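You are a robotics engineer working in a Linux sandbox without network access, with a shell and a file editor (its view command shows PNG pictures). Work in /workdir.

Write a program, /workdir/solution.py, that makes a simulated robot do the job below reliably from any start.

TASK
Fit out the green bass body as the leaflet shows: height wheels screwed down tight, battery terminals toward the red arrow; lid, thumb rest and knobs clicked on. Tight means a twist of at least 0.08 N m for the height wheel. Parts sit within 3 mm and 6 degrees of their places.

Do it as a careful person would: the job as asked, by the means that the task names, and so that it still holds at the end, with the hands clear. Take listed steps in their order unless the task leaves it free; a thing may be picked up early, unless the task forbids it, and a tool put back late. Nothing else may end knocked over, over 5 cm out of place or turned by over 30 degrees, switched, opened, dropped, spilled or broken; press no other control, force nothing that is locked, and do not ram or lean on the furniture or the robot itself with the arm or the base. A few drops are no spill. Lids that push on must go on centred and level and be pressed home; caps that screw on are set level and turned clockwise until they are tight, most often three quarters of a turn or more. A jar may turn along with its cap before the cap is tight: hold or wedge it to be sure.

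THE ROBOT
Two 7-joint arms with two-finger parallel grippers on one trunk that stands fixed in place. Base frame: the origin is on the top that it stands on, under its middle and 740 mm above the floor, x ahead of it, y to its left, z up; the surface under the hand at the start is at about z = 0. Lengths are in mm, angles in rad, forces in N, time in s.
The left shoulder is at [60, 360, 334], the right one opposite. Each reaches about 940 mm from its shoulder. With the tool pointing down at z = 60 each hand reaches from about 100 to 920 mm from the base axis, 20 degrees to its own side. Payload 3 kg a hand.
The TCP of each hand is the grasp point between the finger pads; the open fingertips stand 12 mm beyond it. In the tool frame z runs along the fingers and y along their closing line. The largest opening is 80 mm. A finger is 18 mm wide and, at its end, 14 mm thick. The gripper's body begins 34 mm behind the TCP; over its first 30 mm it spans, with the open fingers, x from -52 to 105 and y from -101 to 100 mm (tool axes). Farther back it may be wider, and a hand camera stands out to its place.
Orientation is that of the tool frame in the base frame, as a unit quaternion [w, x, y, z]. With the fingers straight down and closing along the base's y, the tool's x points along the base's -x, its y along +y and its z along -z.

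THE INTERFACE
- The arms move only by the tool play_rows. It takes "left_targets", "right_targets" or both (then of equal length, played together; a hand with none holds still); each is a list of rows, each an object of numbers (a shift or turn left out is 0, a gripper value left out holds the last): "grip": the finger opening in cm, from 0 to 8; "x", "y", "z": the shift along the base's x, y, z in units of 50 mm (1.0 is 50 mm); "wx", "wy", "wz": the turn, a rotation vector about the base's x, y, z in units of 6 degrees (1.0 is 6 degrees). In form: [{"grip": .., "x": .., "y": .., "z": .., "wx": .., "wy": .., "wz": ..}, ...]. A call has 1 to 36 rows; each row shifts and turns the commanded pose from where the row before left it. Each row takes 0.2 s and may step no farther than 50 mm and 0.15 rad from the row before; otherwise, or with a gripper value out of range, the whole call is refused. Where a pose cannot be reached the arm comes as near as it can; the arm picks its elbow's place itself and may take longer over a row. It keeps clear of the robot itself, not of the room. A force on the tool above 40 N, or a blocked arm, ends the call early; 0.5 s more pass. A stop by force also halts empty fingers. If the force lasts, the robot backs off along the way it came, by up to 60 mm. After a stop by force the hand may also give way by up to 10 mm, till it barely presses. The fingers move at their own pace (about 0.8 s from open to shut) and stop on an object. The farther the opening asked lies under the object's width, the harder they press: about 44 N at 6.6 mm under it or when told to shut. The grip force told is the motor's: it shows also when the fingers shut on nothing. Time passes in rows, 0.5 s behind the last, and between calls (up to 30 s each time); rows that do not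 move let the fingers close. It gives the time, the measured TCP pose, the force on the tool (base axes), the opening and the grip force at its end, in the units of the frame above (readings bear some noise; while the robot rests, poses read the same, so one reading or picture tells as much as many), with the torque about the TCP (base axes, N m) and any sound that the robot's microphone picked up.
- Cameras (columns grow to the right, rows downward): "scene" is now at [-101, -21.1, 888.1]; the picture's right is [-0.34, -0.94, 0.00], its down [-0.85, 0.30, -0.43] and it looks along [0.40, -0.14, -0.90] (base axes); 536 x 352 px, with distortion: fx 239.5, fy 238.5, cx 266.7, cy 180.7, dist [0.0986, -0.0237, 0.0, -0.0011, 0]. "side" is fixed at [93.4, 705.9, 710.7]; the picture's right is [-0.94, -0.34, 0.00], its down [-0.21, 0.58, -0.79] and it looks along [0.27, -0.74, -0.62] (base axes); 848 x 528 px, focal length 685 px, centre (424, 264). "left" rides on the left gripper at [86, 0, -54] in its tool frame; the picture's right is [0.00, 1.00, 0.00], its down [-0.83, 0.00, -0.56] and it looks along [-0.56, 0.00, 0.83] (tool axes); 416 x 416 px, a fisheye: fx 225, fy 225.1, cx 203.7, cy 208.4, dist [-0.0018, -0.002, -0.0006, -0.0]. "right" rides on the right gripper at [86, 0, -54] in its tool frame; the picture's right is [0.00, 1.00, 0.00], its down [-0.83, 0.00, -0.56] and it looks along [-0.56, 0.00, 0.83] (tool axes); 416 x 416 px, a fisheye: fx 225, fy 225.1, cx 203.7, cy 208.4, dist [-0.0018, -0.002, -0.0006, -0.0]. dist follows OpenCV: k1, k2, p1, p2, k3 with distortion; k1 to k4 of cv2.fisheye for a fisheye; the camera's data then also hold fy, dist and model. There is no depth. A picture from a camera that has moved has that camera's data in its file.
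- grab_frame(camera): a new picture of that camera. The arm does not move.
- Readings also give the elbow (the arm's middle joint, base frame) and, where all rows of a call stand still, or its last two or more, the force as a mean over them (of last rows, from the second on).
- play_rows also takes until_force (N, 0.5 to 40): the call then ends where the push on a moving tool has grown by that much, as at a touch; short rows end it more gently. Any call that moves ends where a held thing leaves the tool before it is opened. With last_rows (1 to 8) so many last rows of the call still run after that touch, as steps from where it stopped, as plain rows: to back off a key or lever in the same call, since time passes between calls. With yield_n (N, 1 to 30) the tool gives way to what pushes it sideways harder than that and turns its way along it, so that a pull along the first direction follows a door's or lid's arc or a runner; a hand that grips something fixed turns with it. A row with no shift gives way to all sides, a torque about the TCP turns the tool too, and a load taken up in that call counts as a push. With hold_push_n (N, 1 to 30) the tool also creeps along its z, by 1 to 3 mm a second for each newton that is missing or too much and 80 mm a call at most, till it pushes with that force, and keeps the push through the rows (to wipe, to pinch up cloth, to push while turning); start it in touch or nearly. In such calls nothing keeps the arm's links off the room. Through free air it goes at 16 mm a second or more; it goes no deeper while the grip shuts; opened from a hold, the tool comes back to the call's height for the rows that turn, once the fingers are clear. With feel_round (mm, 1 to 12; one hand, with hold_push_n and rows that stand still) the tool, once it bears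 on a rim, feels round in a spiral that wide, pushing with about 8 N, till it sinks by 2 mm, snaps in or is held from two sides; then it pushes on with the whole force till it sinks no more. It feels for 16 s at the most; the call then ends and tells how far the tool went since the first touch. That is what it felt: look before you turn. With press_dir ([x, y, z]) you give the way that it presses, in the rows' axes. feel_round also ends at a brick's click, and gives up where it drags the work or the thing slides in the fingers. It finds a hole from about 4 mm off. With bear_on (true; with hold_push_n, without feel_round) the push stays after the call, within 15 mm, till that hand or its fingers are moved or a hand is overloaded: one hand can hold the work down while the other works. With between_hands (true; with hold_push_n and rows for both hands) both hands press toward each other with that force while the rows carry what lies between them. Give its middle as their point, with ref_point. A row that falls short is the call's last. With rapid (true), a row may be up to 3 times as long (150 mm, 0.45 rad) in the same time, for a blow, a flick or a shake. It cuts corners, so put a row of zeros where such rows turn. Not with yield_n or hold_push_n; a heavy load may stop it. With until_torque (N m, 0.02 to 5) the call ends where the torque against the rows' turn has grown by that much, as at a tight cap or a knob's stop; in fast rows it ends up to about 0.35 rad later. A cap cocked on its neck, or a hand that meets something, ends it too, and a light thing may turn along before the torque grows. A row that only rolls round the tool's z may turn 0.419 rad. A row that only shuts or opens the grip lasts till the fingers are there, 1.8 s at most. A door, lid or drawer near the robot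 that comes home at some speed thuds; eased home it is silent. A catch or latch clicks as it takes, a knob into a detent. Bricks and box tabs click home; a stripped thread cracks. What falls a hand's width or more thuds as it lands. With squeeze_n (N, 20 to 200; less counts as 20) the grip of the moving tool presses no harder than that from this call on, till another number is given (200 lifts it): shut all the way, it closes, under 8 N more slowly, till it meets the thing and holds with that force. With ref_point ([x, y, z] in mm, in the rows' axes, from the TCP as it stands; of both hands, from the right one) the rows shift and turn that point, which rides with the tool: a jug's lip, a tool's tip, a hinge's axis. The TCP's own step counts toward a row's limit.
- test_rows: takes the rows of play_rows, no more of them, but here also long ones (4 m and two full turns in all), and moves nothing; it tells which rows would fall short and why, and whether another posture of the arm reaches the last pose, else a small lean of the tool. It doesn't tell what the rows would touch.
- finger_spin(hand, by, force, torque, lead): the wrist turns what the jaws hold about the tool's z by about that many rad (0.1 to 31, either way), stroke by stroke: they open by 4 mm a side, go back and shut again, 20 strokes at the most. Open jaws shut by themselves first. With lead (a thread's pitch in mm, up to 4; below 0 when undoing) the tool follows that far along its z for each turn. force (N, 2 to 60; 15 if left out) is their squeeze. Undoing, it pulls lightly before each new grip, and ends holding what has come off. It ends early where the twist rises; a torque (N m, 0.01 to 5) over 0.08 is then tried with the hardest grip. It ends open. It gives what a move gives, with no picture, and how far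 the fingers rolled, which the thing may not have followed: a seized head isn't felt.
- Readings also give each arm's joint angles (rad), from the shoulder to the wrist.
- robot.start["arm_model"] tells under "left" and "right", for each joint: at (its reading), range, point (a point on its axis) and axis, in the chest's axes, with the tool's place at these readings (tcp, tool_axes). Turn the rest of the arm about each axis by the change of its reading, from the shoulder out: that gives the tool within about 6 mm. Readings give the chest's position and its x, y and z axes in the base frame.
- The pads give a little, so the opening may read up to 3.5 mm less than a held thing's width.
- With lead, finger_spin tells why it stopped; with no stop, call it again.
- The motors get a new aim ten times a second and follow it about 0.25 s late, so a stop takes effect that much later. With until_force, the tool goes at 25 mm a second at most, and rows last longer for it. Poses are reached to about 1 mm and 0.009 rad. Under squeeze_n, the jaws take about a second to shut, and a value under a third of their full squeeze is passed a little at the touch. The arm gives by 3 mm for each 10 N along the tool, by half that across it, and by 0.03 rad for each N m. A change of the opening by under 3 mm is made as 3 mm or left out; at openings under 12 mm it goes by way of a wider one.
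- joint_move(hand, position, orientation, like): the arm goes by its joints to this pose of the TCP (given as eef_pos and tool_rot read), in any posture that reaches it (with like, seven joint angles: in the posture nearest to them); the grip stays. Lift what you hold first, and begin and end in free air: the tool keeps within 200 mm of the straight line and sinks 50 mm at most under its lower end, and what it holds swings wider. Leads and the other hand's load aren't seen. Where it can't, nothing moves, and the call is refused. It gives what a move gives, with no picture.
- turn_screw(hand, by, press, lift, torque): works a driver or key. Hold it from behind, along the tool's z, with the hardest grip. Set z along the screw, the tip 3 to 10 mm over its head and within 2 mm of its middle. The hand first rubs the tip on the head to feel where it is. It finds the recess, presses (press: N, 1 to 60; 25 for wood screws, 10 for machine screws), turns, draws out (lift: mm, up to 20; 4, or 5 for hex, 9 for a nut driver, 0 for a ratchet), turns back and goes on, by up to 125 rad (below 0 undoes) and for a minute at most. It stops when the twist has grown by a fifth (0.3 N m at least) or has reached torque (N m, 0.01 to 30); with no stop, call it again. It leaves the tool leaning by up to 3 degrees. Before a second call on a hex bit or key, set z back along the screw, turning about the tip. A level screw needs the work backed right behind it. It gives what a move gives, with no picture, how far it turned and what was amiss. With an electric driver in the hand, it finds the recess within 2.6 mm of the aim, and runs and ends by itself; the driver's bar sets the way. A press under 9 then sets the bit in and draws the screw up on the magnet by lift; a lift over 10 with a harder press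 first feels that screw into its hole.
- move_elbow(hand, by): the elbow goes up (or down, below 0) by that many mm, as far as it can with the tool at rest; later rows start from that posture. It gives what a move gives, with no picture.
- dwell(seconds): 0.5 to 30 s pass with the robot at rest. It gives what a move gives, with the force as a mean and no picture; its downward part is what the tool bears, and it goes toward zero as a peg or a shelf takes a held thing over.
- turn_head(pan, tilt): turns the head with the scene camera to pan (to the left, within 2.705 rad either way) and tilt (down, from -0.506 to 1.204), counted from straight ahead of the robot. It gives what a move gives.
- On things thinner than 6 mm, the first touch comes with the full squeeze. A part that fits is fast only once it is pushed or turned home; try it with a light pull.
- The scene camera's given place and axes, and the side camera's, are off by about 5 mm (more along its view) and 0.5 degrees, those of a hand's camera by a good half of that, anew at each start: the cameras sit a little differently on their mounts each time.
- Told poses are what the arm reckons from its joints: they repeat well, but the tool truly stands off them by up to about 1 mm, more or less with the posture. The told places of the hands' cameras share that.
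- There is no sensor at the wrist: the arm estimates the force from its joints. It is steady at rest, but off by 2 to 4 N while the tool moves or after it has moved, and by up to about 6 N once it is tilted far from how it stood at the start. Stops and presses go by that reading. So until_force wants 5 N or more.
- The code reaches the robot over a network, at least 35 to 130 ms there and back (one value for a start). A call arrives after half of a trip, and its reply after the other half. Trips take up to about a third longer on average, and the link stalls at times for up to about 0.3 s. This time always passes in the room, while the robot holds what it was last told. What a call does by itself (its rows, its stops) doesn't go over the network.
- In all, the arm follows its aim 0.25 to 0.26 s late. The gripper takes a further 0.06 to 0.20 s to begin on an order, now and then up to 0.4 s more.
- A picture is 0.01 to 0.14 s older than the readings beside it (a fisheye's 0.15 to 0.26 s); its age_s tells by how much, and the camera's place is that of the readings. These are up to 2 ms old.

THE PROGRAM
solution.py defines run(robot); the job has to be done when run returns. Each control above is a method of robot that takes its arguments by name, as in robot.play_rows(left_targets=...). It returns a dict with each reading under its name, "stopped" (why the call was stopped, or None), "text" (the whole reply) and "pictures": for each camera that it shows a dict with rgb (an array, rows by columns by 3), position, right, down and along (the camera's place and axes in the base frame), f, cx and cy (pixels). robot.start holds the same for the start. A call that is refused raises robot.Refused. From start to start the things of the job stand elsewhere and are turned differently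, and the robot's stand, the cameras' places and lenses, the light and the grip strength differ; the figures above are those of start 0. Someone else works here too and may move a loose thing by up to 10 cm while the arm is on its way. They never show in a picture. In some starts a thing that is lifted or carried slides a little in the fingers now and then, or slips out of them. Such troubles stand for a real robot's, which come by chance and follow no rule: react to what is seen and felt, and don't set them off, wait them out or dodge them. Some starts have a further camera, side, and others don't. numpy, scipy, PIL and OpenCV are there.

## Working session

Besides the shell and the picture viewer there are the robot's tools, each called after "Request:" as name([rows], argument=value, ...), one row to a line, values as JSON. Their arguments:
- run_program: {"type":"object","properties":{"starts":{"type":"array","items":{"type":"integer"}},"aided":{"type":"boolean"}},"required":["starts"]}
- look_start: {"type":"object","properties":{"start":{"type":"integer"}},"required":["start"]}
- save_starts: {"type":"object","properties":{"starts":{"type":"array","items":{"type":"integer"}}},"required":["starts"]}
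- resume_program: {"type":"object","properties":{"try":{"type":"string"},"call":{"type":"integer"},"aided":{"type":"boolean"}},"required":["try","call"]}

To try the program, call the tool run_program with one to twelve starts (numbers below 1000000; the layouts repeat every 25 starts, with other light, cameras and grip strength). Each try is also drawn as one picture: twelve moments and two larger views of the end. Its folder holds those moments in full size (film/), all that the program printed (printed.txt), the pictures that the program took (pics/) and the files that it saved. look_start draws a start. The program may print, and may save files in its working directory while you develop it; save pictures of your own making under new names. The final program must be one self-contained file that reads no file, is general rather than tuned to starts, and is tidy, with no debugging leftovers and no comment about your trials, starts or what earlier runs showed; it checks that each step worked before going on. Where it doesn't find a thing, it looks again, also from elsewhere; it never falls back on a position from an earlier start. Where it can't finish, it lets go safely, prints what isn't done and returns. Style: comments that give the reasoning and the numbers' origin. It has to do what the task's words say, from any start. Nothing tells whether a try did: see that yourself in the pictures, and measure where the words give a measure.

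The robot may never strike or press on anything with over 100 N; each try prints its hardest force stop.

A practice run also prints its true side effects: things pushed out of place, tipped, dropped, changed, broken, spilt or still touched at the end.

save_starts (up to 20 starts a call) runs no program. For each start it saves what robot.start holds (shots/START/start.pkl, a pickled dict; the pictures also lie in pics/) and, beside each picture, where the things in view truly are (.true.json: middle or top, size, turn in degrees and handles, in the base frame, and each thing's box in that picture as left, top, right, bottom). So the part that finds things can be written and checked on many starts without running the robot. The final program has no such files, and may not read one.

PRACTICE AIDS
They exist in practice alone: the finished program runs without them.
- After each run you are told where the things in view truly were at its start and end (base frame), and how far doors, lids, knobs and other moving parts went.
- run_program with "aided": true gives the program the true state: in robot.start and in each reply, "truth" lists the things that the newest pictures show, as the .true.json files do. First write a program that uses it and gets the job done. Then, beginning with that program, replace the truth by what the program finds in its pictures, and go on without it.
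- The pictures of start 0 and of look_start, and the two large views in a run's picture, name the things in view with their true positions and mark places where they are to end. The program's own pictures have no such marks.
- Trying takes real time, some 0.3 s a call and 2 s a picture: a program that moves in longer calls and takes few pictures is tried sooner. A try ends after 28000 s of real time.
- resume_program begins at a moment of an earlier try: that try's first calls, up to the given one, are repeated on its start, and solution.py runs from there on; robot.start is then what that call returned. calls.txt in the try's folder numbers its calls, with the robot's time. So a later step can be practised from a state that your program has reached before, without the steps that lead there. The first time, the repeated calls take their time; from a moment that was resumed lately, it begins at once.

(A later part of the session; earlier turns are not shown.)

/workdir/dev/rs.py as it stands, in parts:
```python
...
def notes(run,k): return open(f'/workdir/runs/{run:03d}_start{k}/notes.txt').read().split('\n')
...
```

```bash
cd /workdir/dev; cat > sumry.sh <<'E'
#!/bin/bash
# troubles of a run
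for d in /workdir/runs/$1_start*; do echo "=== $(basename $d)"; grep -E "!!|SLID|STOP|RESYNC|met |Traceback|Error" $d/notes.txt | grep -v "was refused" | sed 's/[a-z]* joints allow[^|]*|//' | cut -c1-${2:-150}; grep -c REFUSED $d/notes.txt; done
E
chmod +x sumry.sh; ./sumry.sh 020; grep -E "plan|set |find_again|!!" ../runs/020_start56/notes.txt | head -48 | cut -c1-120
```

```text
=== 020_start50
[161 t=239 s35] SLID pickup 1.99
[550 t=1000 s100] !! black knob: the left arm can't get down to the black knob that way
0
=== 020_start54
[381 t=794 s67] STOP play_rows  the right tool went since the first touch: [2.1, -0.5, 0.1] | stopped in row 1 (right hand): it sank and bears again, 
[381 t=794 s67] RESYNC [ 2.   -0.23 -3.6 ]
[731 t=1244 s118] STOP play_rows  the right tool went since the first touch: [0.5, -0.4, 0.2] | stopped in row 1 (right hand): it sank and bears again
[731 t=1244 s118] RESYNC [ 0.84 -0.15 -7.3 ]
4
=== 020_start55
[137 t=214 s33] !! pad: the left arm can't get down to the pad that way
[173 t=265 s38] !! pad: the right arm can't get down to the pad that way
[191 t=294 s40] !! pad: the pad is no longer where it was
[305 t=450 s57] STOP play_rows  the right tool went since the first touch: [2.2, 0.0, -6.9] | stopped in row 1 (right hand): it sank and bears again, 
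[305 t=450 s57] RESYNC [ 2.52  0.27 -7.4 ]
[333 t=490 s62] STOP play_rows  the left tool went since the first touch: [0.0, -0.2, -0.2] | stopped in row 1 (left hand): it sank and bears again, o
[333 t=490 s62] RESYNC [ -0.25   0.02 -17.9 ]
[551 t=988 s96] STOP play_rows  the left tool went since the first touch: [-0.8, -1.7, 0.1] | stopped in row 1 (left hand): it sank and bears again, o
[551 t=988 s96] RESYNC [-0.46 -0.87 -3.9 ]
[592 t=1054 s102] STOP play_rows  the left tool went since the first touch: [-0.2, 0.2, 0.1] | stopped in row 1 (left hand): it sank and bears again, 
[592 t=1054 s102] RESYNC [-0.76  0.26 -3.9 ]
[803 t=1329 s129] STOP play_rows  the right tool went since the first touch: [-0.5, -0.1, -7.7] | stopped in row 1 (right hand): it sank and bears aga
[803 t=1329 s129] RESYNC [-0.35 -0.21 -7.8 ]
[886 t=1428 s140] STOP play_rows  the right tool went since the first touch: [1.9, 0.6, -9.8] | stopped in row 1 (right hand): it sank and bears again
[886 t=1428 s140] RESYNC [ 1.61  0.45 -9.7 ]
4
=== 020_start56
[136 t=206 s30] !! pad: the left arm can't get down to the pad that way
[146 t=220 s31] !! pad: the right arm can't get down to the pad that way
[161 t=238 s32] !! pad: the left arm can't get down to the pad that way
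[223 t=375 s33] !! pad: the left arm can't get down to the pad that way
[233 t=390 s34] !! pad: the right arm can't get down to the pad that way
[251 t=413 s35] !! pad: the left arm can't get down to the pad that way
[493 t=953 s71] SLID saddle 5.14
[599 t=1093 s88] STOP play_rows  the left tool went since the first touch: [-2.5, -1.1, -4.9] | stopped in row 1 (left hand): it sank and bears again,
[599 t=1093 s88] RESYNC [-2.14 -1.39 -4.7 ]
[606 t=1108 s89] STOP play_rows  the left tool went since the first touch: [0.6, 1.7, -3.9] | stopped in row 1 (left hand): it sank and bears again, o
[606 t=1108 s89] RESYNC [-0.07  1.05 -4.4 ]
[633 t=1139 s94] STOP play_rows  the left tool went since the first touch: [0.0, -0.8, -5.7] | stopped in row 1 (left hand): it sank and bears again, 
[633 t=1139 s94] RESYNC [ 0.12 -2.14 -6.  ]
[668 t=1177 s99] RESYNC [-0.47  0.33  1.18]
[835 t=1396 s120] STOP play_rows  the right tool went since the first touch: [-0.2, -1.3, -9.2] | stops so far: 1, the hardest at 40 N | stopped in ro
[835 t=1396 s120] RESYNC [-0.57 -1.25 -9.3 ]
[867 t=1434 s125] STOP play_rows  the right tool went since the first touch: [0.2, -0.8, 0.1] | stops so far: 1, the hardest at 40 N | stopped in row 
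[867 t=1434 s125] RESYNC [ 0.29 -1.15 -8.6 ]
[917 t=1488 s132] SLID chrome knob 1.33
40
=== 020_start57
[591 t=1034 s106] STOP play_rows  the left tool went since the first touch: [-0.5, 0.0, 0.1] | stopped in row 1 (left hand): it sank and bears again, 
[591 t=1034 s106] RESYNC [-0.39  0.27 -7.6 ]
[681 t=1156 s117] STOP play_rows  the left tool went since the first touch: [2.5, 0.3, -9.8] | stopped in row 1 (left hand): it sank and bears again, 
[681 t=1156 s117] RESYNC [ 2.42  0.46 -9.6 ]
[736 t=1238 s123] STOP play_rows  the left tool went since the first touch: [-0.8, 1.1, -8.6] | stopped in row 1 (left hand): it sank and bears again,
[736 t=1238 s123] RESYNC [-0.44  1.08 -8.7 ]
0
=== 020_start61
[425 t=870 s75] !! saddle: the saddle is no longer where it was
[448 t=908 s77] RESYNC [ -3.78  -9.26 -18.34]
[450 t=909 s78] !! saddle: the saddle is no longer where it was
[520 t=1007 s87] !! saddle: the saddle is no longer where it was
[831 t=1410 s134] SLID chrome knob 2.88
0
[96 t=160 s25] plan pad [ 346. -225.] right plain cost 0.5 yaw -0 lean -0 open 46
[102 t=168 s26] find_again pad 1.69 [-0.51  0.04] -0.09
[106 t=171 s27] find_again pad 1.72 [0.19 0.01] 0.02
[121 t=190 s29] plan pad [ 194. -224.] left plain cost 4.3 yaw -48 lean -0 open 46
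[132 t=203 s29] !! pad: joint_move was refused: it found no way there; nothing moved
[132 t=203 s29] plan pad [ 194. -224.] left awkward cost 4.6 yaw -48 lean 19 open 46
[135 t=206 s30] find_again pad 1.41 [ 2.15 -0.78] 0.03
[136 t=206 s30] !! pad: the left arm can't get down to the pad that way
[136 t=206 s30] plan pad [ 195. -226.] right awkward cost 5.6 yaw -48 lean 19 open 46
[145 t=220 s31] find_again pad 1.43 [-1.76  0.77] -0.20
[146 t=220 s31] !! pad: the right arm can't get down to the pad that way
[146 t=220 s31] plan pad [ 194. -224.] right awkward cost 5.8 yaw -49 lean 27 open 46
[151 t=223 s31] !! pad: joint_move was refused: it found no way there; nothing moved
[151 t=223 s31] plan pad [ 194. -224.] left awkward cost 6.4 yaw 131 lean -25 open 46
[160 t=238 s32] find_again pad 1.42 [ 0.15 -1.18] 0.25
[161 t=238 s32] !! pad: the left arm can't get down to the pad that way
[161 t=238 s32] plan pad [ 193. -225.] right awkward cost 6.9 yaw -48 lean -25 open 46
[174 t=271 s32] !! pad: joint_move was refused: it found no way there; nothing moved
[175 t=272 s32] plan pad [ 193. -225.] left awkward cost 7.7 yaw 132 lean 10 open 46
[189 t=305 s32] !! pad: joint_move was refused: it found no way there; nothing moved
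[189 t=305 s32] plan pad [ 193. -225.] right awkward cost 6.8 yaw 132 lean -12 open 46
[201 t=321 s32] !! pad: joint_move was refused: it found no way there; nothing moved
[202 t=322 s32] plan pad [ 193. -225.] right awkward cost 7.5 yaw 132 lean -25 open 46
[208 t=342 s32] !! pad: joint_move was refused: it found no way there; nothing moved
[208 t=342 s32] plan pad [ 193. -225.] left awkward cost 7.9 yaw 132 lean -25 open 46
[219 t=372 s32] !! pad: joint_move was refused: it found no way there; nothing moved
[219 t=372 s32] plan pad [ 193. -225.] left awkward cost 4.7 yaw 132 lean -25 open 46
[222 t=375 s33] find_again pad 1.48 [ 0.3  -0.03] 0.09
[223 t=375 s33] !! pad: the left arm can't get down to the pad that way
[223 t=375 s33] plan pad [ 193. -225.] right awkward cost 5.6 yaw -48 lean 19 open 46
[232 t=390 s34] find_again pad 1.48 [0.08 1.21] -0.34
[233 t=390 s34] !! pad: the right arm can't get down to the pad that way
[233 t=390 s34] plan pad [ 194. -224.] left plain cost 4.4 yaw -49 lean -0 open 46
[246 t=407 s34] !! pad: joint_move was refused: it found no way there; nothing moved
[246 t=407 s34] plan pad [ 194. -224.] left awkward cost 5.7 yaw -49 lean 19 open 46
[250 t=413 s35] find_again pad 1.48 [ 0.55 -0.81] 0.31
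[251 t=413 s35] !! pad: the left arm can't get down to the pad that way
[251 t=413 s35] plan pad [ 194. -225.] right awkward cost 6.7 yaw -48 lean -25 open 46
[264 t=431 s35] !! pad: joint_move was refused: it found no way there; nothing moved
[265 t=432 s35] plan pad [ 194. -225.] right drag [34. -9.  0.] cost 5.5 yaw -15 lean -20 open 0
[268 t=450 s36] find_again pad 1.46 [-1.52  1.09] 0.04
[277 t=461 s37] plan pad [ 216. -229.] left plain cost 3.6 yaw 131 lean 0 open 46
[290 t=479 s37] !! pad: joint_move was refused: it found no way there; nothing moved
[290 t=479 s37] plan pad [ 216. -229.] left awkward cost 4.0 yaw 131 lean 0 open 46
[293 t=483 s38] find_again pad 1.63 [-0.48 -1.51] 0.23
[301 t=498 s38] set [ 325.47 -190.97] 0.25
[303 t=501 s38] plan pad [ 315. -223.] right plain cost 1.3 yaw 71 lean -0 open 46
[310 t=511 s39] find_again pad 1.56 [2.01 0.4 ] -0.11
```

```bash
cd /workdir; ls; ls dev dev/src; wc dev/src/*.py; ls runs | tail -20; cat dev/build.sh; cat dev/sumry.sh
```

```text
dev
pics
runs
shots
solution.py
start0
dev:
__pycache__
bodyfit.npy
bodyfit.py
build.sh
data.py
devtail.py
edge.py
geo.py
harness.py
kin.py
mot.py
offline.py
phys.py
rough.py
rs.py
showfit.py
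showsurvey.py
sol.py
src
sumry.sh

dev/src:
00_head.py
10_base.py
15_parts.py
20_room.py
30_fit.py
35_find.py
40_move.py
45_holds.py
50_survey.py
60_job.py
    10     35    279 dev/src/00_head.py
   268   1494  10595 dev/src/10_base.py
   123   1103   6967 dev/src/15_parts.py
   120    866   6348 dev/src/20_room.py
   193   1549  10588 dev/src/30_fit.py
   155   1166   8287 dev/src/35_find.py
   314   2005  16727 dev/src/40_move.py
   218   1617  11855 dev/src/45_holds.py
   154    852   7568 dev/src/50_survey.py
   464   2726  23337 dev/src/60_job.py
  2019  13413 102551 total
013_start30
013_start31
013_start32
013_start33
013_start34
013_start35
013_start36
014_start29
014_start35
015_start35
016_start35
017_start25
018_start25
019_start25
020_start50
020_start54
020_start55
020_start56
020_start57
020_start61
#!/bin/bash
# sol.py: the program with dev hooks; "./build.sh run [extra.py]" also makes it the solution
cd /workdir/dev; cat src/*.py devtail.py > sol.py
if [ "$1" = run ]; then cat sol.py $2 > ../solution.py; fi
#!/bin/bash
# troubles of a run
for d in /workdir/runs/$1_start*; do echo "=== $(basename $d)"; grep -E "!!|SLID|STOP|RESYNC|met |Traceback|Error" $d/notes.txt | grep -v "was refused" | sed 's/[a-z]* joints allow[^|]*|//' | cut -c1-${2:-150}; grep -c REFUSED $d/notes.txt; done
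```

```bash
cd /workdir; cat dev/src/60_job.py
```

```text
# ---------------------------------------------------------------- the job

class Seat:
    """Where a part goes, in the body's frame, and how. The heights are those of its underside:
    at `entry` it first meets the body or a pin, and at `rest` it is let go, turned or pressed on."""

    def __init__(self, kind, x, y, z, yaw, entry, rest=None, click=False):
        self.kind, self.pose, self.click = kind, lying(x, y, z, yaw), click
        self.entry, self.rest = entry - z, 0.0 if rest is None else rest - z


# The leaflet's order. The fingers don't fit into the cavities, so pads and battery are let go with
# the fingertips 1 mm over the body, well inside their cavities. A wheel stands on its thread at
# about 50 mm. The battery's x points to its terminals, and the red arrow to the body's -y.
SEATS = ([Seat(PAD, 0, y, 26, 0, 45, rest=40) for _, y, _, _ in CAVITIES[:2]]
         + [Seat(PICKUP, 0, y, 37, 0, 45) for _, y, _, _ in CAVITIES[:2]]
         + [Seat(WHEEL, x, y, 45, 0, 67, rest=50) for x, y, _, _ in POSTS]
         + [Seat(BRIDGE, 0, 121.1, 53, 0, 67)]
         + [Seat(SADDLE, x, 121.1, 59, 0, 64) for x in POCKETS]
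         + [Seat(THUMB_REST, 78, -1, 45, 90, 53, rest=46, click=True), Seat(TAILPIECE, 0, 177.3, 45, 0, 60)]
         + [Seat(BATTERY, 104.1, 105.5, 26, -90, 45, rest=34.5), Seat(LID, 104.1, 104, 44, 90, 47, rest=45, click=True)]
         + [Seat(kind, x, y, 47, 0, 57.7, rest=48, click=True)
            for kind, (x, y, _, _) in zip((BLACK_KNOB, BLACK_KNOB, CHROME_KNOB, CHROME_KNOB), SHAFTS)])
DROPPED_IN = (PAD, BATTERY)
OVER_BODY = 122.0  # the TCP's height where a held part clears all that stands on the body


class Job:
    def __init__(self, robot):
        self.room = Room()
        self.arms = Arms(robot, self.room)
        self.survey = Survey(self.arms, self.room)
        self.planner = Planner(self.arms, self.room)
        self.hand = "right"
        self.lost_at = []
        self.seen_off = np.eye(4)  # where the held part shows against its model, as it was gripped

    def fit(self, seat):
        """Gets one part into its seat, whatever has to be put right on the way."""
        troubled = False
        for attempt in range(30):
            if attempt % 10 == 0:
                self.planner.barred.clear()
            try:
                if troubled:
                    self.recover()
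                troubled = False
                plan = self.next_plan(seat)
                if plan.drag is not None:
                    self.drag(plan)
                elif self.take(plan):
                    if plan.hold.plain:
                        return self.put(plan.thing, seat)
                    self.set_down(plan.frees)
            except Trouble as why:
                print(f"{seat.kind.name}: {why}")
                troubled = True
        raise Trouble(f"the {seat.kind.name} would not go into its place")

    def loose(self, kind=None):
        return [thing for thing in self.room.things if thing.seat is None and kind in (None, thing.kind)]

    def next_plan(self, seat):
        """The way to take a part for this seat; failing that, to move one or its neighbour into the open."""
        if not self.loose(seat.kind):
            self.survey.search([], 0)
        things = self.loose(seat.kind)
        if not things:
            raise Trouble(f"no {seat.kind.name} is to be found")
        seat_cost = self.seat_cost(seat)
        plans = [self.planner.choose(thing, plain_holds(seat.kind), seat_cost) for thing in things]
        if not any(plan and plan.cost < EASY for plan in plans):
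            plans += [self.plan_to_free(thing) for thing in things]
        if not any(plans):
            plans = [plan for thing in things for plan in self.plans_to_make_room(thing)]
        if not any(plans):
            raise NoWay(f"no hand can get at the {seat.kind.name}")
        return min(filter(None, plans), key=lambda plan: plan.cost)

    def plan_to_free(self, thing, but=()):
        """A pinch is surer than a drag, so that is tried only where no pinch is comfortable."""
        plan = self.planner.choose(thing, awkward_holds(thing.kind), but=but)
        if not plan or plan.cost > 4:
            drag = self.planner.choose_drag(thing, but)
            if drag and (not plan or drag.cost + 2 < plan.cost):
                plan = drag
        if plan:
            plan.cost += 2.8 + 4 * thing.moves
        return plan

    def plans_to_make_room(self, thing):
        """Plans to move the neighbours within a hand's length; best one that alone is in the way."""
        for other in self.loose():
            if other is not thing and length(other.place - thing.place) < 190:
                plan = self.plan_to_free(other)
                if plan:
                    plan.frees = thing
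                    plan.cost += length(other.place - thing.place) / 20 + (0 if self.plan_to_free(thing, [other]) else 20)
                    yield plan

    # -- taking and moving loose parts

    def lose(self, thing):
        """Strikes a part from the list, to be looked for; gives the trouble to raise."""
        self.room.things.remove(thing)
        self.lost_at.append(thing.place)
        return Trouble(f"the {thing.kind.name} is no longer where it was")

    def find_again(self, shots, thing):
        """Trues up a part's pose from close by. Tells whether it is where the plan had it."""
        kind, before = thing.kind, thing.pose
        guesses = [pose for _, pose in islice(part_matches(shots[-1], kind, before, 16, 24, 1.0), 2)]
        if kind is SADDLE:
            guesses.append(next(part_matches(shots[-1], kind, before @ lying(0, 0, 0, 90), 16, 45, 1.0))[1])
        score, pose = max((judge(shots, kind, guess) for guess in guesses), key=lambda found: found[0])
        note("find_again", kind.name, score, (inverse(before) @ pose)[:2, 3], yaw_of(inverse(before) @ pose))
        if score < 0.75:
            raise self.lose(thing)
        thing.pose = pose
        return length((pose - before)[:3, 3]) < 5 and abs(yaw_of(inverse(before) @ pose)) < 15

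    def approach(self, plan):
        """Brings the hand to just short of a part. Tells whether the plan still holds."""
        arms, hand, thing, hold = self.arms, plan.hand, plan.thing, plan.hold
        arms.park(OTHER[hand])
        self.hand = hand
        if arms.opening(hand) < 78:
            arms.grip(hand, 80)
        try:
            arms.travel(hand, plan.way[0], plan.joints)
            shots = [arms.look(hand)]
            if not self.find_again(shots, thing) or slack(self.room, plan.way[-1:], hold.opening, thing)[0] < -1:
                return False
            if not arms.can_follow(hand, list(plan.way[1:]) + ([] if plan.drag is None else [shifted(plan.way[-1], plan.drag)])):
                raise NoWay(f"the {hand} arm can't get down to the {thing.kind.name} that way")
        except NoWay:
            self.planner.bar(hand, plan.way[-1])
            raise
        if not hold.plain:
            arms.slide(hand, plan.way[0], grip=hold.opening)
            return True
        arms.slide(hand, plan.way[2], plan.way[3], step=20, grip=hold.opening)
        # A last look from close by shows whether the part has been moved meanwhile.
        shots.append(arms.look(hand))
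        if not self.find_again(shots, thing):
            arms.slide(hand, plan.way[2])
            return False
        if length((plan.way[3] - arms.aim[hand])[:3, 3]) > 1:
            arms.slide(hand, plan.way[3])
        return True

    def come_down(self, plan, goal):
        """Goes on to a pose by the part, and backs off if the hand meets something on the way."""
        arms, hand = self.arms, plan.hand
        start = arms.aim[hand]
        arms.slide(hand, goal, step=4, until_force=10)
        if length((arms.tool(hand) - goal)[:3, 3]) > 3:
            note("met", (arms.tool(hand) - goal)[:3, 3], arms.force(hand), arms.state["stopped"])
            arms.slide(hand, start, step=10)
            self.planner.bar(hand, plan.way[-1])
            raise self.lose(plan.thing)

    def take(self, plan):
        """Grips a part and lifts it. Tells whether that was done, or the plan has to be made anew."""
        arms, hand, thing = self.arms, plan.hand, plan.thing
        if not self.approach(plan):
            return False
        self.come_down(plan, plan.way[-1])
        # The pad is foam: the lightest grip leaves it its shape.
        arms.grip(hand, 0, squeeze_n=20 if thing.kind is PAD else 200)
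        short = plan.hold.span - arms.opening(hand)
        note("grip", thing.kind.name, arms.opening(hand), arms.state[hand + "_grasp_force"])
        if not -1.2 < short < (9 if thing.kind is PAD else 4.5 if thing.kind is BATTERY else 1.9):
            arms.grip(hand, plan.hold.opening)
            arms.slide(hand, plan.way[-2], step=10)
            raise self.lose(thing)
        # The jaws have squared the part, and centred it between them.
        place = carry(inverse(arms.tool(hand)), thing.place) * [1, 0, 1]
        thing.in_hand = frame(place, plan.hold.way[-1][:3, :3].T)
        arms.load[hand], arms.held_at[hand] = thing, arms.opening(hand)
        if plan.hold.plain and thing.kind not in DROPPED_IN:
            seen, _ = fit_held(arms.look(hand).unscreened(), thing.kind, thing.in_hand, (1.5, 0.5, 0.1), (3, 2, 2))
            self.seen_off = inverse(thing.in_hand) @ seen
        arms.shift(hand, 45 * UP, step=12)
        return True

    def drag(self, plan):
        arms, hand, thing = self.arms, plan.hand, plan.thing
        if not self.approach(plan):
            return
        self.come_down(plan, shifted(plan.way[-1], 2.5 * UP))
        # The arm gives 3 mm for each 10 N, so an aim 3.5 mm under the top presses with about 11 N.
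        arms.slide(hand, shifted(plan.way[-1], -3.5 * UP), step=2, pressing=True)
        arms.shift(hand, plan.drag, step=4, pressing=True)
        arms.shift(hand, 14 * UP, step=5)
        arms.shift(hand, -35 * plan.way[-1][:3, 2], grip=80)
        shot, before = arms.look(hand), thing.pose
        near = shifted(before, plan.drag / 2)
        guesses = islice(part_matches(shot, thing.kind, near, length(plan.drag) / 2 + 15, 90, 1.0), 3)
        score, pose = max((judge([shot], thing.kind, pose) for _, pose in guesses), key=lambda found: found[0])
        note("dragged", thing.kind.name, score, plan.drag, (pose - before)[:3, 3], yaw_of(pose) - yaw_of(before))
        if score < SURE:
            raise self.lose(thing)
        thing.pose = pose
        if length((pose - before)[:3, 3]) < 4:
            self.planner.bar(hand, plan.way[-1])

    def set_down(self, away_from=None):
        """Lays the held part on open table, or else back where it came from."""
        arms, hand = self.arms, self.hand
        thing = arms.load[hand]
        taken = sum(other.kind is thing.kind and other.seat is not None for other in self.room.things)
        seat_cost = self.seat_cost([seat for seat in SEATS if seat.kind is thing.kind][taken])
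        thing.moves += 1
        for tries_left in reversed(range(5)):
            spot = self.planner.free_spot(hand, thing, seat_cost, away_from) if tries_left else None
            tool = (spot or [thing.pose])[0] @ inverse(thing.in_hand)
            above = shifted(tool, 45 * UP)
            try:
                if spot:
                    arms.travel(hand, above, spot[1])
                elif length((arms.tool(hand) - above)[:3, 3]) > 30:
                    arms.reach(hand, [above, tool])
                # The part may have slid in the fingers, so it can touch down early.
                arms.slide(hand, shifted(tool, 12 * UP), step=4, until_force=8)
                arms.slide(hand, shifted(tool, -UP), step=1.5, until_force=6)
            except NoWay:
                self.planner.bar(hand, tool)
                continue
            early = (arms.tool(hand) - tool)[2, 3]
            note("set", tool[:2, 3], early)
            if early > 8 or not spot:
                self.planner.bar(hand, tool)
            if early <= 8:
                pose = tool @ thing.in_hand
                self.let_go(hand, 14)
                thing.pose = pose
                arms.shift(hand, 10 * UP - 35 * tool[:3, 2])
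                return
            arms.slide(hand, above, step=10)
        raise Trouble(f"the {thing.kind.name} could not be set down")

    def let_go(self, hand, wider):
        arms = self.arms
        thing, arms.load[hand] = arms.load[hand], None
        thing.pose, thing.in_hand = arms.tool(hand) @ thing.in_hand, None
        arms.grip(hand, max(arms.held_at[hand], jaw_span(thing.kind) if thing.kind is PAD else 0) + wider)

    def rise(self, hand):
        """Takes a hand straight up to where it can travel from."""
        place = self.arms.aim[hand][:3, 3]
        height = OVER_BODY if beside_body(carry(inverse(self.room.body), place)) < 60 else 65
        if place[2] < height:
            self.arms.shift(hand, (height - place[2]) * UP, step=10)

    def free_hand(self):
        """Gets the working hand empty and into free air."""
        arms, hand = self.arms, self.hand
        thing = arms.load[hand]
        if thing is not None and not arms.holds(hand):
            self.let_go(hand, 14)
            self.lose(thing)
        self.rise(hand)
        if arms.load[hand] is not None:
            self.set_down()

    def recover(self):
        """Gets the hand free and the list of things right again."""
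        self.free_hand()
        if self.lost_at:
            self.arms.grip(self.hand, 80)
            places, self.lost_at = self.lost_at, []
            # Whoever moves things here moves them by 10 cm at the most.
            self.survey.search(places, 110)

    def stand_back(self):
        """Lets go of what may still be held, and takes both hands out of the way."""
        arms = self.arms
        try:
            self.free_hand()
        except Trouble as why:
            print(f"The {self.hand} hand lets go where it is: {why}")
        for hand in (self.hand, OTHER[self.hand]):
            try:
                if arms.load[hand] is not None:
                    arms.shift(hand, (TIP - arms.aim[hand][2, 3]) * UP, step=4, until_force=7)
                    self.let_go(hand, 14)
                self.rise(hand)
                arms.park(hand)
            except Trouble as why:
                print(f"The {hand} arm stays where it is: {why}")

    # -- fitting parts

    def seat_way(self, hand, seat, in_hand, near=None):
        """The cost, the posture and the seat's frame for the best of the ways that a part fits."""
        best = (np.inf, None, None)
        for swing in (0,) if seat.kind is BATTERY else range(0, 360, 30 if seat.kind.round else 180):
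            pose = seat.pose @ lying(0, 0, 0, swing)
            tool = self.survey.body[hand] @ pose @ inverse(in_hand)
            cost, joints = self.arms.posture(hand, [self.over(tool), shifted(tool, seat.rest * UP)], near)
            cost += self.planner.doubt(hand, tool)
            if cost < best[0]:
                best = cost, joints, pose
        return best

    @staticmethod
    def above(tool):
        return shifted(tool, (OVER_BODY - tool[2, 3]) * UP)

    @staticmethod
    def over(tool):
        """Beyond and above a pose at a seat, where the camera sees the seat from nearly straight above."""
        return shifted(tool, turn("z", yaw_of(tool)) @ [60, 0, OVER_BODY - tool[2, 3]])

    def seat_cost(self, seat):
        """Gives a function: how much worse a hand with a hold works at this seat than the best one would.

        Feeling a part into place takes an easy posture, so strain counts threefold there."""
        def key(hold):
            return seat.kind is BATTERY and abs(yaw_of(hold.way[-1])) > 90

        holds = {key(hold): hold for hold in plain_holds(seat.kind)}
        costs = {(hand, way): self.seat_way(hand, seat, inverse(hold.way[-1]))[0] for hand in HANDS for way, hold in holds.items()}
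        least = min(*costs.values(), 20)
        return lambda hand, hold: 3 * (costs[hand, key(hold)] - least)

    def seat_frame(self, shot, hand, seat):
        """The body's frame, as this picture has it round the seat."""
        body = self.survey.body[hand]
        fitted = [thing for thing in self.room.things if thing.seat is not None]
        solids = {thing: carry(body @ thing.seat, thing.kind.corners) for thing in fitted}
        found, share = fit_body([shot], body, seat.pose[:3, 3], list(solids.values()))
        note("body", (inverse(body @ seat.pose) @ found @ seat.pose)[:3, 3], share)
        if seat.kind is SADDLE:
            # The pockets leave a saddle 0.4 mm a side, less than the bridge has on its posts.
            bridge = next(thing for thing in fitted if thing.kind is BRIDGE)
            pose, share = fit_part([shot], BRIDGE, found @ bridge.seat, solids=[solids[thing] for thing in fitted if thing.kind is SADDLE])
            note("bridge", (inverse(found @ bridge.seat) @ pose)[:3, 3], share)
            found = pose @ inverse(bridge.seat)
        return found

    def put(self, thing, seat):
        """Takes the held part to its seat, makes it fast there and lets go."""
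        arms, hand, kind = self.arms, self.hand, thing.kind
        _, joints, pose = self.seat_way(hand, seat, thing.in_hand, arms.joints(hand))
        if joints is None:
            raise NoWay(f"the {hand} arm can't reach the seat")
        tool = self.survey.body[hand] @ pose @ inverse(thing.in_hand)
        over = self.over(tool)
        try:
            arms.travel(hand, over, joints)
            if not arms.can_follow(hand, [self.above(tool), shifted(tool, seat.rest * UP)]):
                raise NoWay(f"the {hand} arm can't get down to the seat that way")
        except NoWay:
            self.planner.bar(hand, tool)
            raise
        for attempt in range(3):
            shot = arms.look(hand)
            if kind not in DROPPED_IN:
                slide = slide_in_hand(shot.unscreened(), kind, thing.in_hand @ self.seen_off)
                if slide: note("SLID", kind.name, slide)
                thing.in_hand = thing.in_hand @ lying(0, 0, -slide)
            goal = self.seat_frame(shot, hand, seat) @ pose
            tool = goal @ inverse(thing.in_hand)
            # The last 7 mm are felt, which leaves room for a slide after that look.
            arms.slide(hand, self.above(tool), shifted(tool, (seat.entry + 7) * UP), step=15)
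            snaps = arms.snaps
            if self.insert(seat, tool, attempt > 0) and (not seat.click or self.click_on(tool, snaps)):
                break
            arms.slide(hand, self.above(arms.aim[hand]), over, step=10)
        else:
            self.planner.bar(hand, tool)
            raise Trouble("it would not go home")
        note("in at", (inverse(tool) @ arms.tool(hand))[:2, 3], "yaw", yaw_of(tool) - yaw_of(self.room.body))
        self.let_go(hand, 12)
        thing.pose, thing.seat = self.room.body @ pose, pose
        if kind is WHEEL:
            self.screw_down(goal)
        arms.slide(hand, self.above(arms.aim[hand]), step=12)
        arms.slide(hand, self.over(tool), grip=80)
        shot = arms.look(hand)
        found, share = refine([shot], goal, lambda eye: kind.top, (3, 3, 0.2, 1e-3, 1e-3, 1e-3 if kind.round else 0.1),
                              (6, 4, 3, 2, 2), lambda shot: shot.rgb)
        off = inverse(goal) @ found
        note("SEATED", kind.name, off[:3, 3], yaw_of(off), share)

    def insert(self, seat, tool, hunt):
        """Lowers the held part into its seat, and feels for the way in if it catches. Tells whether it is in."""
        arms, hand = self.arms, self.hand
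        # An aim 1.5 mm too deep makes sure of the touch, with under 5 N.
        bottom = tool[2, 3] + seat.rest - (0 if seat.kind in DROPPED_IN else 1.5)
        # Heights are right to about 1 mm. What is pressed or screwed home only has to be well on its pin.
        allowed = max(1.6, (seat.entry - seat.rest) / 2 if seat.click else 3 if seat.kind is WHEEL else 0)

        def goes_in():
            if arms.aim[hand][2, 3] > bottom + 1:
                arms.shift(hand, (bottom - arms.aim[hand][2, 3]) * UP, step=1.2, until_force=7)
            short = arms.tool(hand)[2, 3] - tool[2, 3] - seat.rest
            note("down", short, (inverse(tool) @ arms.tool(hand))[:2, 3], arms.force(hand), bool(arms.state["stopped"]))
            return short < allowed

        if goes_in():
            return True
        arms.shift(hand, 0 * UP, hold_push_n=8, feel_round=3)
        if goes_in():
            return True
        for x, y in ((0.8, 0), (-0.8, 0), (0, 0.7), (0, -0.7), (1.6, 0), (-1.6, 0)) if hunt else ():
            start = shifted(tool @ lying(x, y, 0), (seat.entry + 2) * UP)
            arms.slide(hand, shifted(arms.aim[hand], max((start - arms.aim[hand])[2, 3], 2) * UP), start, step=4)
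            if goes_in():
                return True
        return False

    def click_on(self, tool, snaps):
        """Presses harder by steps of 4 N till the part snaps home, and tells whether it did.

        The stiffest part needs 26 N. An aim 11.5 mm beyond the tool presses with 35 N."""
        arms, hand, trace = self.arms, self.hand, []
        for _ in range(15):
            trace.append((round(float((arms.tool(hand) - tool)[2, 3]), 1), round(float(arms.force(hand)[2]))))
            if arms.snaps > snaps or (arms.tool(hand) - arms.aim[hand])[2, 3] > 11.5:
                break
            arms.shift(hand, -1.3 * UP, until_force=40)
            if arms.state["stopped"]:
                break
        note("press", trace, arms.snaps > snaps)
        arms.shift(hand, (arms.tool(hand) - arms.aim[hand])[2, 3] * UP, step=4)
        return arms.snaps > snaps

    def screw_down(self, goal):
        """Spins a wheel down its post till it takes 0.15 N m, nearly twice what is asked."""
        arms, hand, rolled, tight = self.arms, self.hand, 0.0, 0
        for _ in range(12):
            # The hand wanders from stroke to stroke, so it is set back after every turn. With the
            # fingertips 4 mm over the body they have the wheel all its way down, and touch nothing else.
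            arms.aim[hand] = arms.tool(hand)
            arms.slide(hand, tool_at(goal[:3, 3] + (TIP + 4) * UP, yaw_of(arms.tool(hand))), step=4, grip=WHEEL.size[0] + 12)
            reply = arms.call("finger_spin", hand=hand, by=7, force=15, torque=0.15, lead=1.25)
            rolled += reply["fingers rolled"]
            note("spin", (arms.tool(hand) - goal)[:3, 3], rolled, (reply["stopped"] or "")[:30], arms.opening(hand))
            # The thread is four turns long. A stop much sooner has to come twice.
            tight = tight + 1 if "twist" in (reply["stopped"] or "") else 0
            if tight > (rolled < 20):
                arms.aim[hand] = arms.tool(hand)
                return
        arms.aim[hand] = arms.tool(hand)
        print("A height wheel has not come tight.")


def run(robot):
    job = Job(robot)
    done = 0
    try:
        job.survey.begin()
        for seat in SEATS:
            job.fit(seat)
            done += 1
    except Trouble as why:
        print(f"Stopped: {why}. Not fitted: " + ", ".join(seat.kind.name for seat in SEATS[done:]))
    if job.room.body is not None:
        job.stand_back()
```

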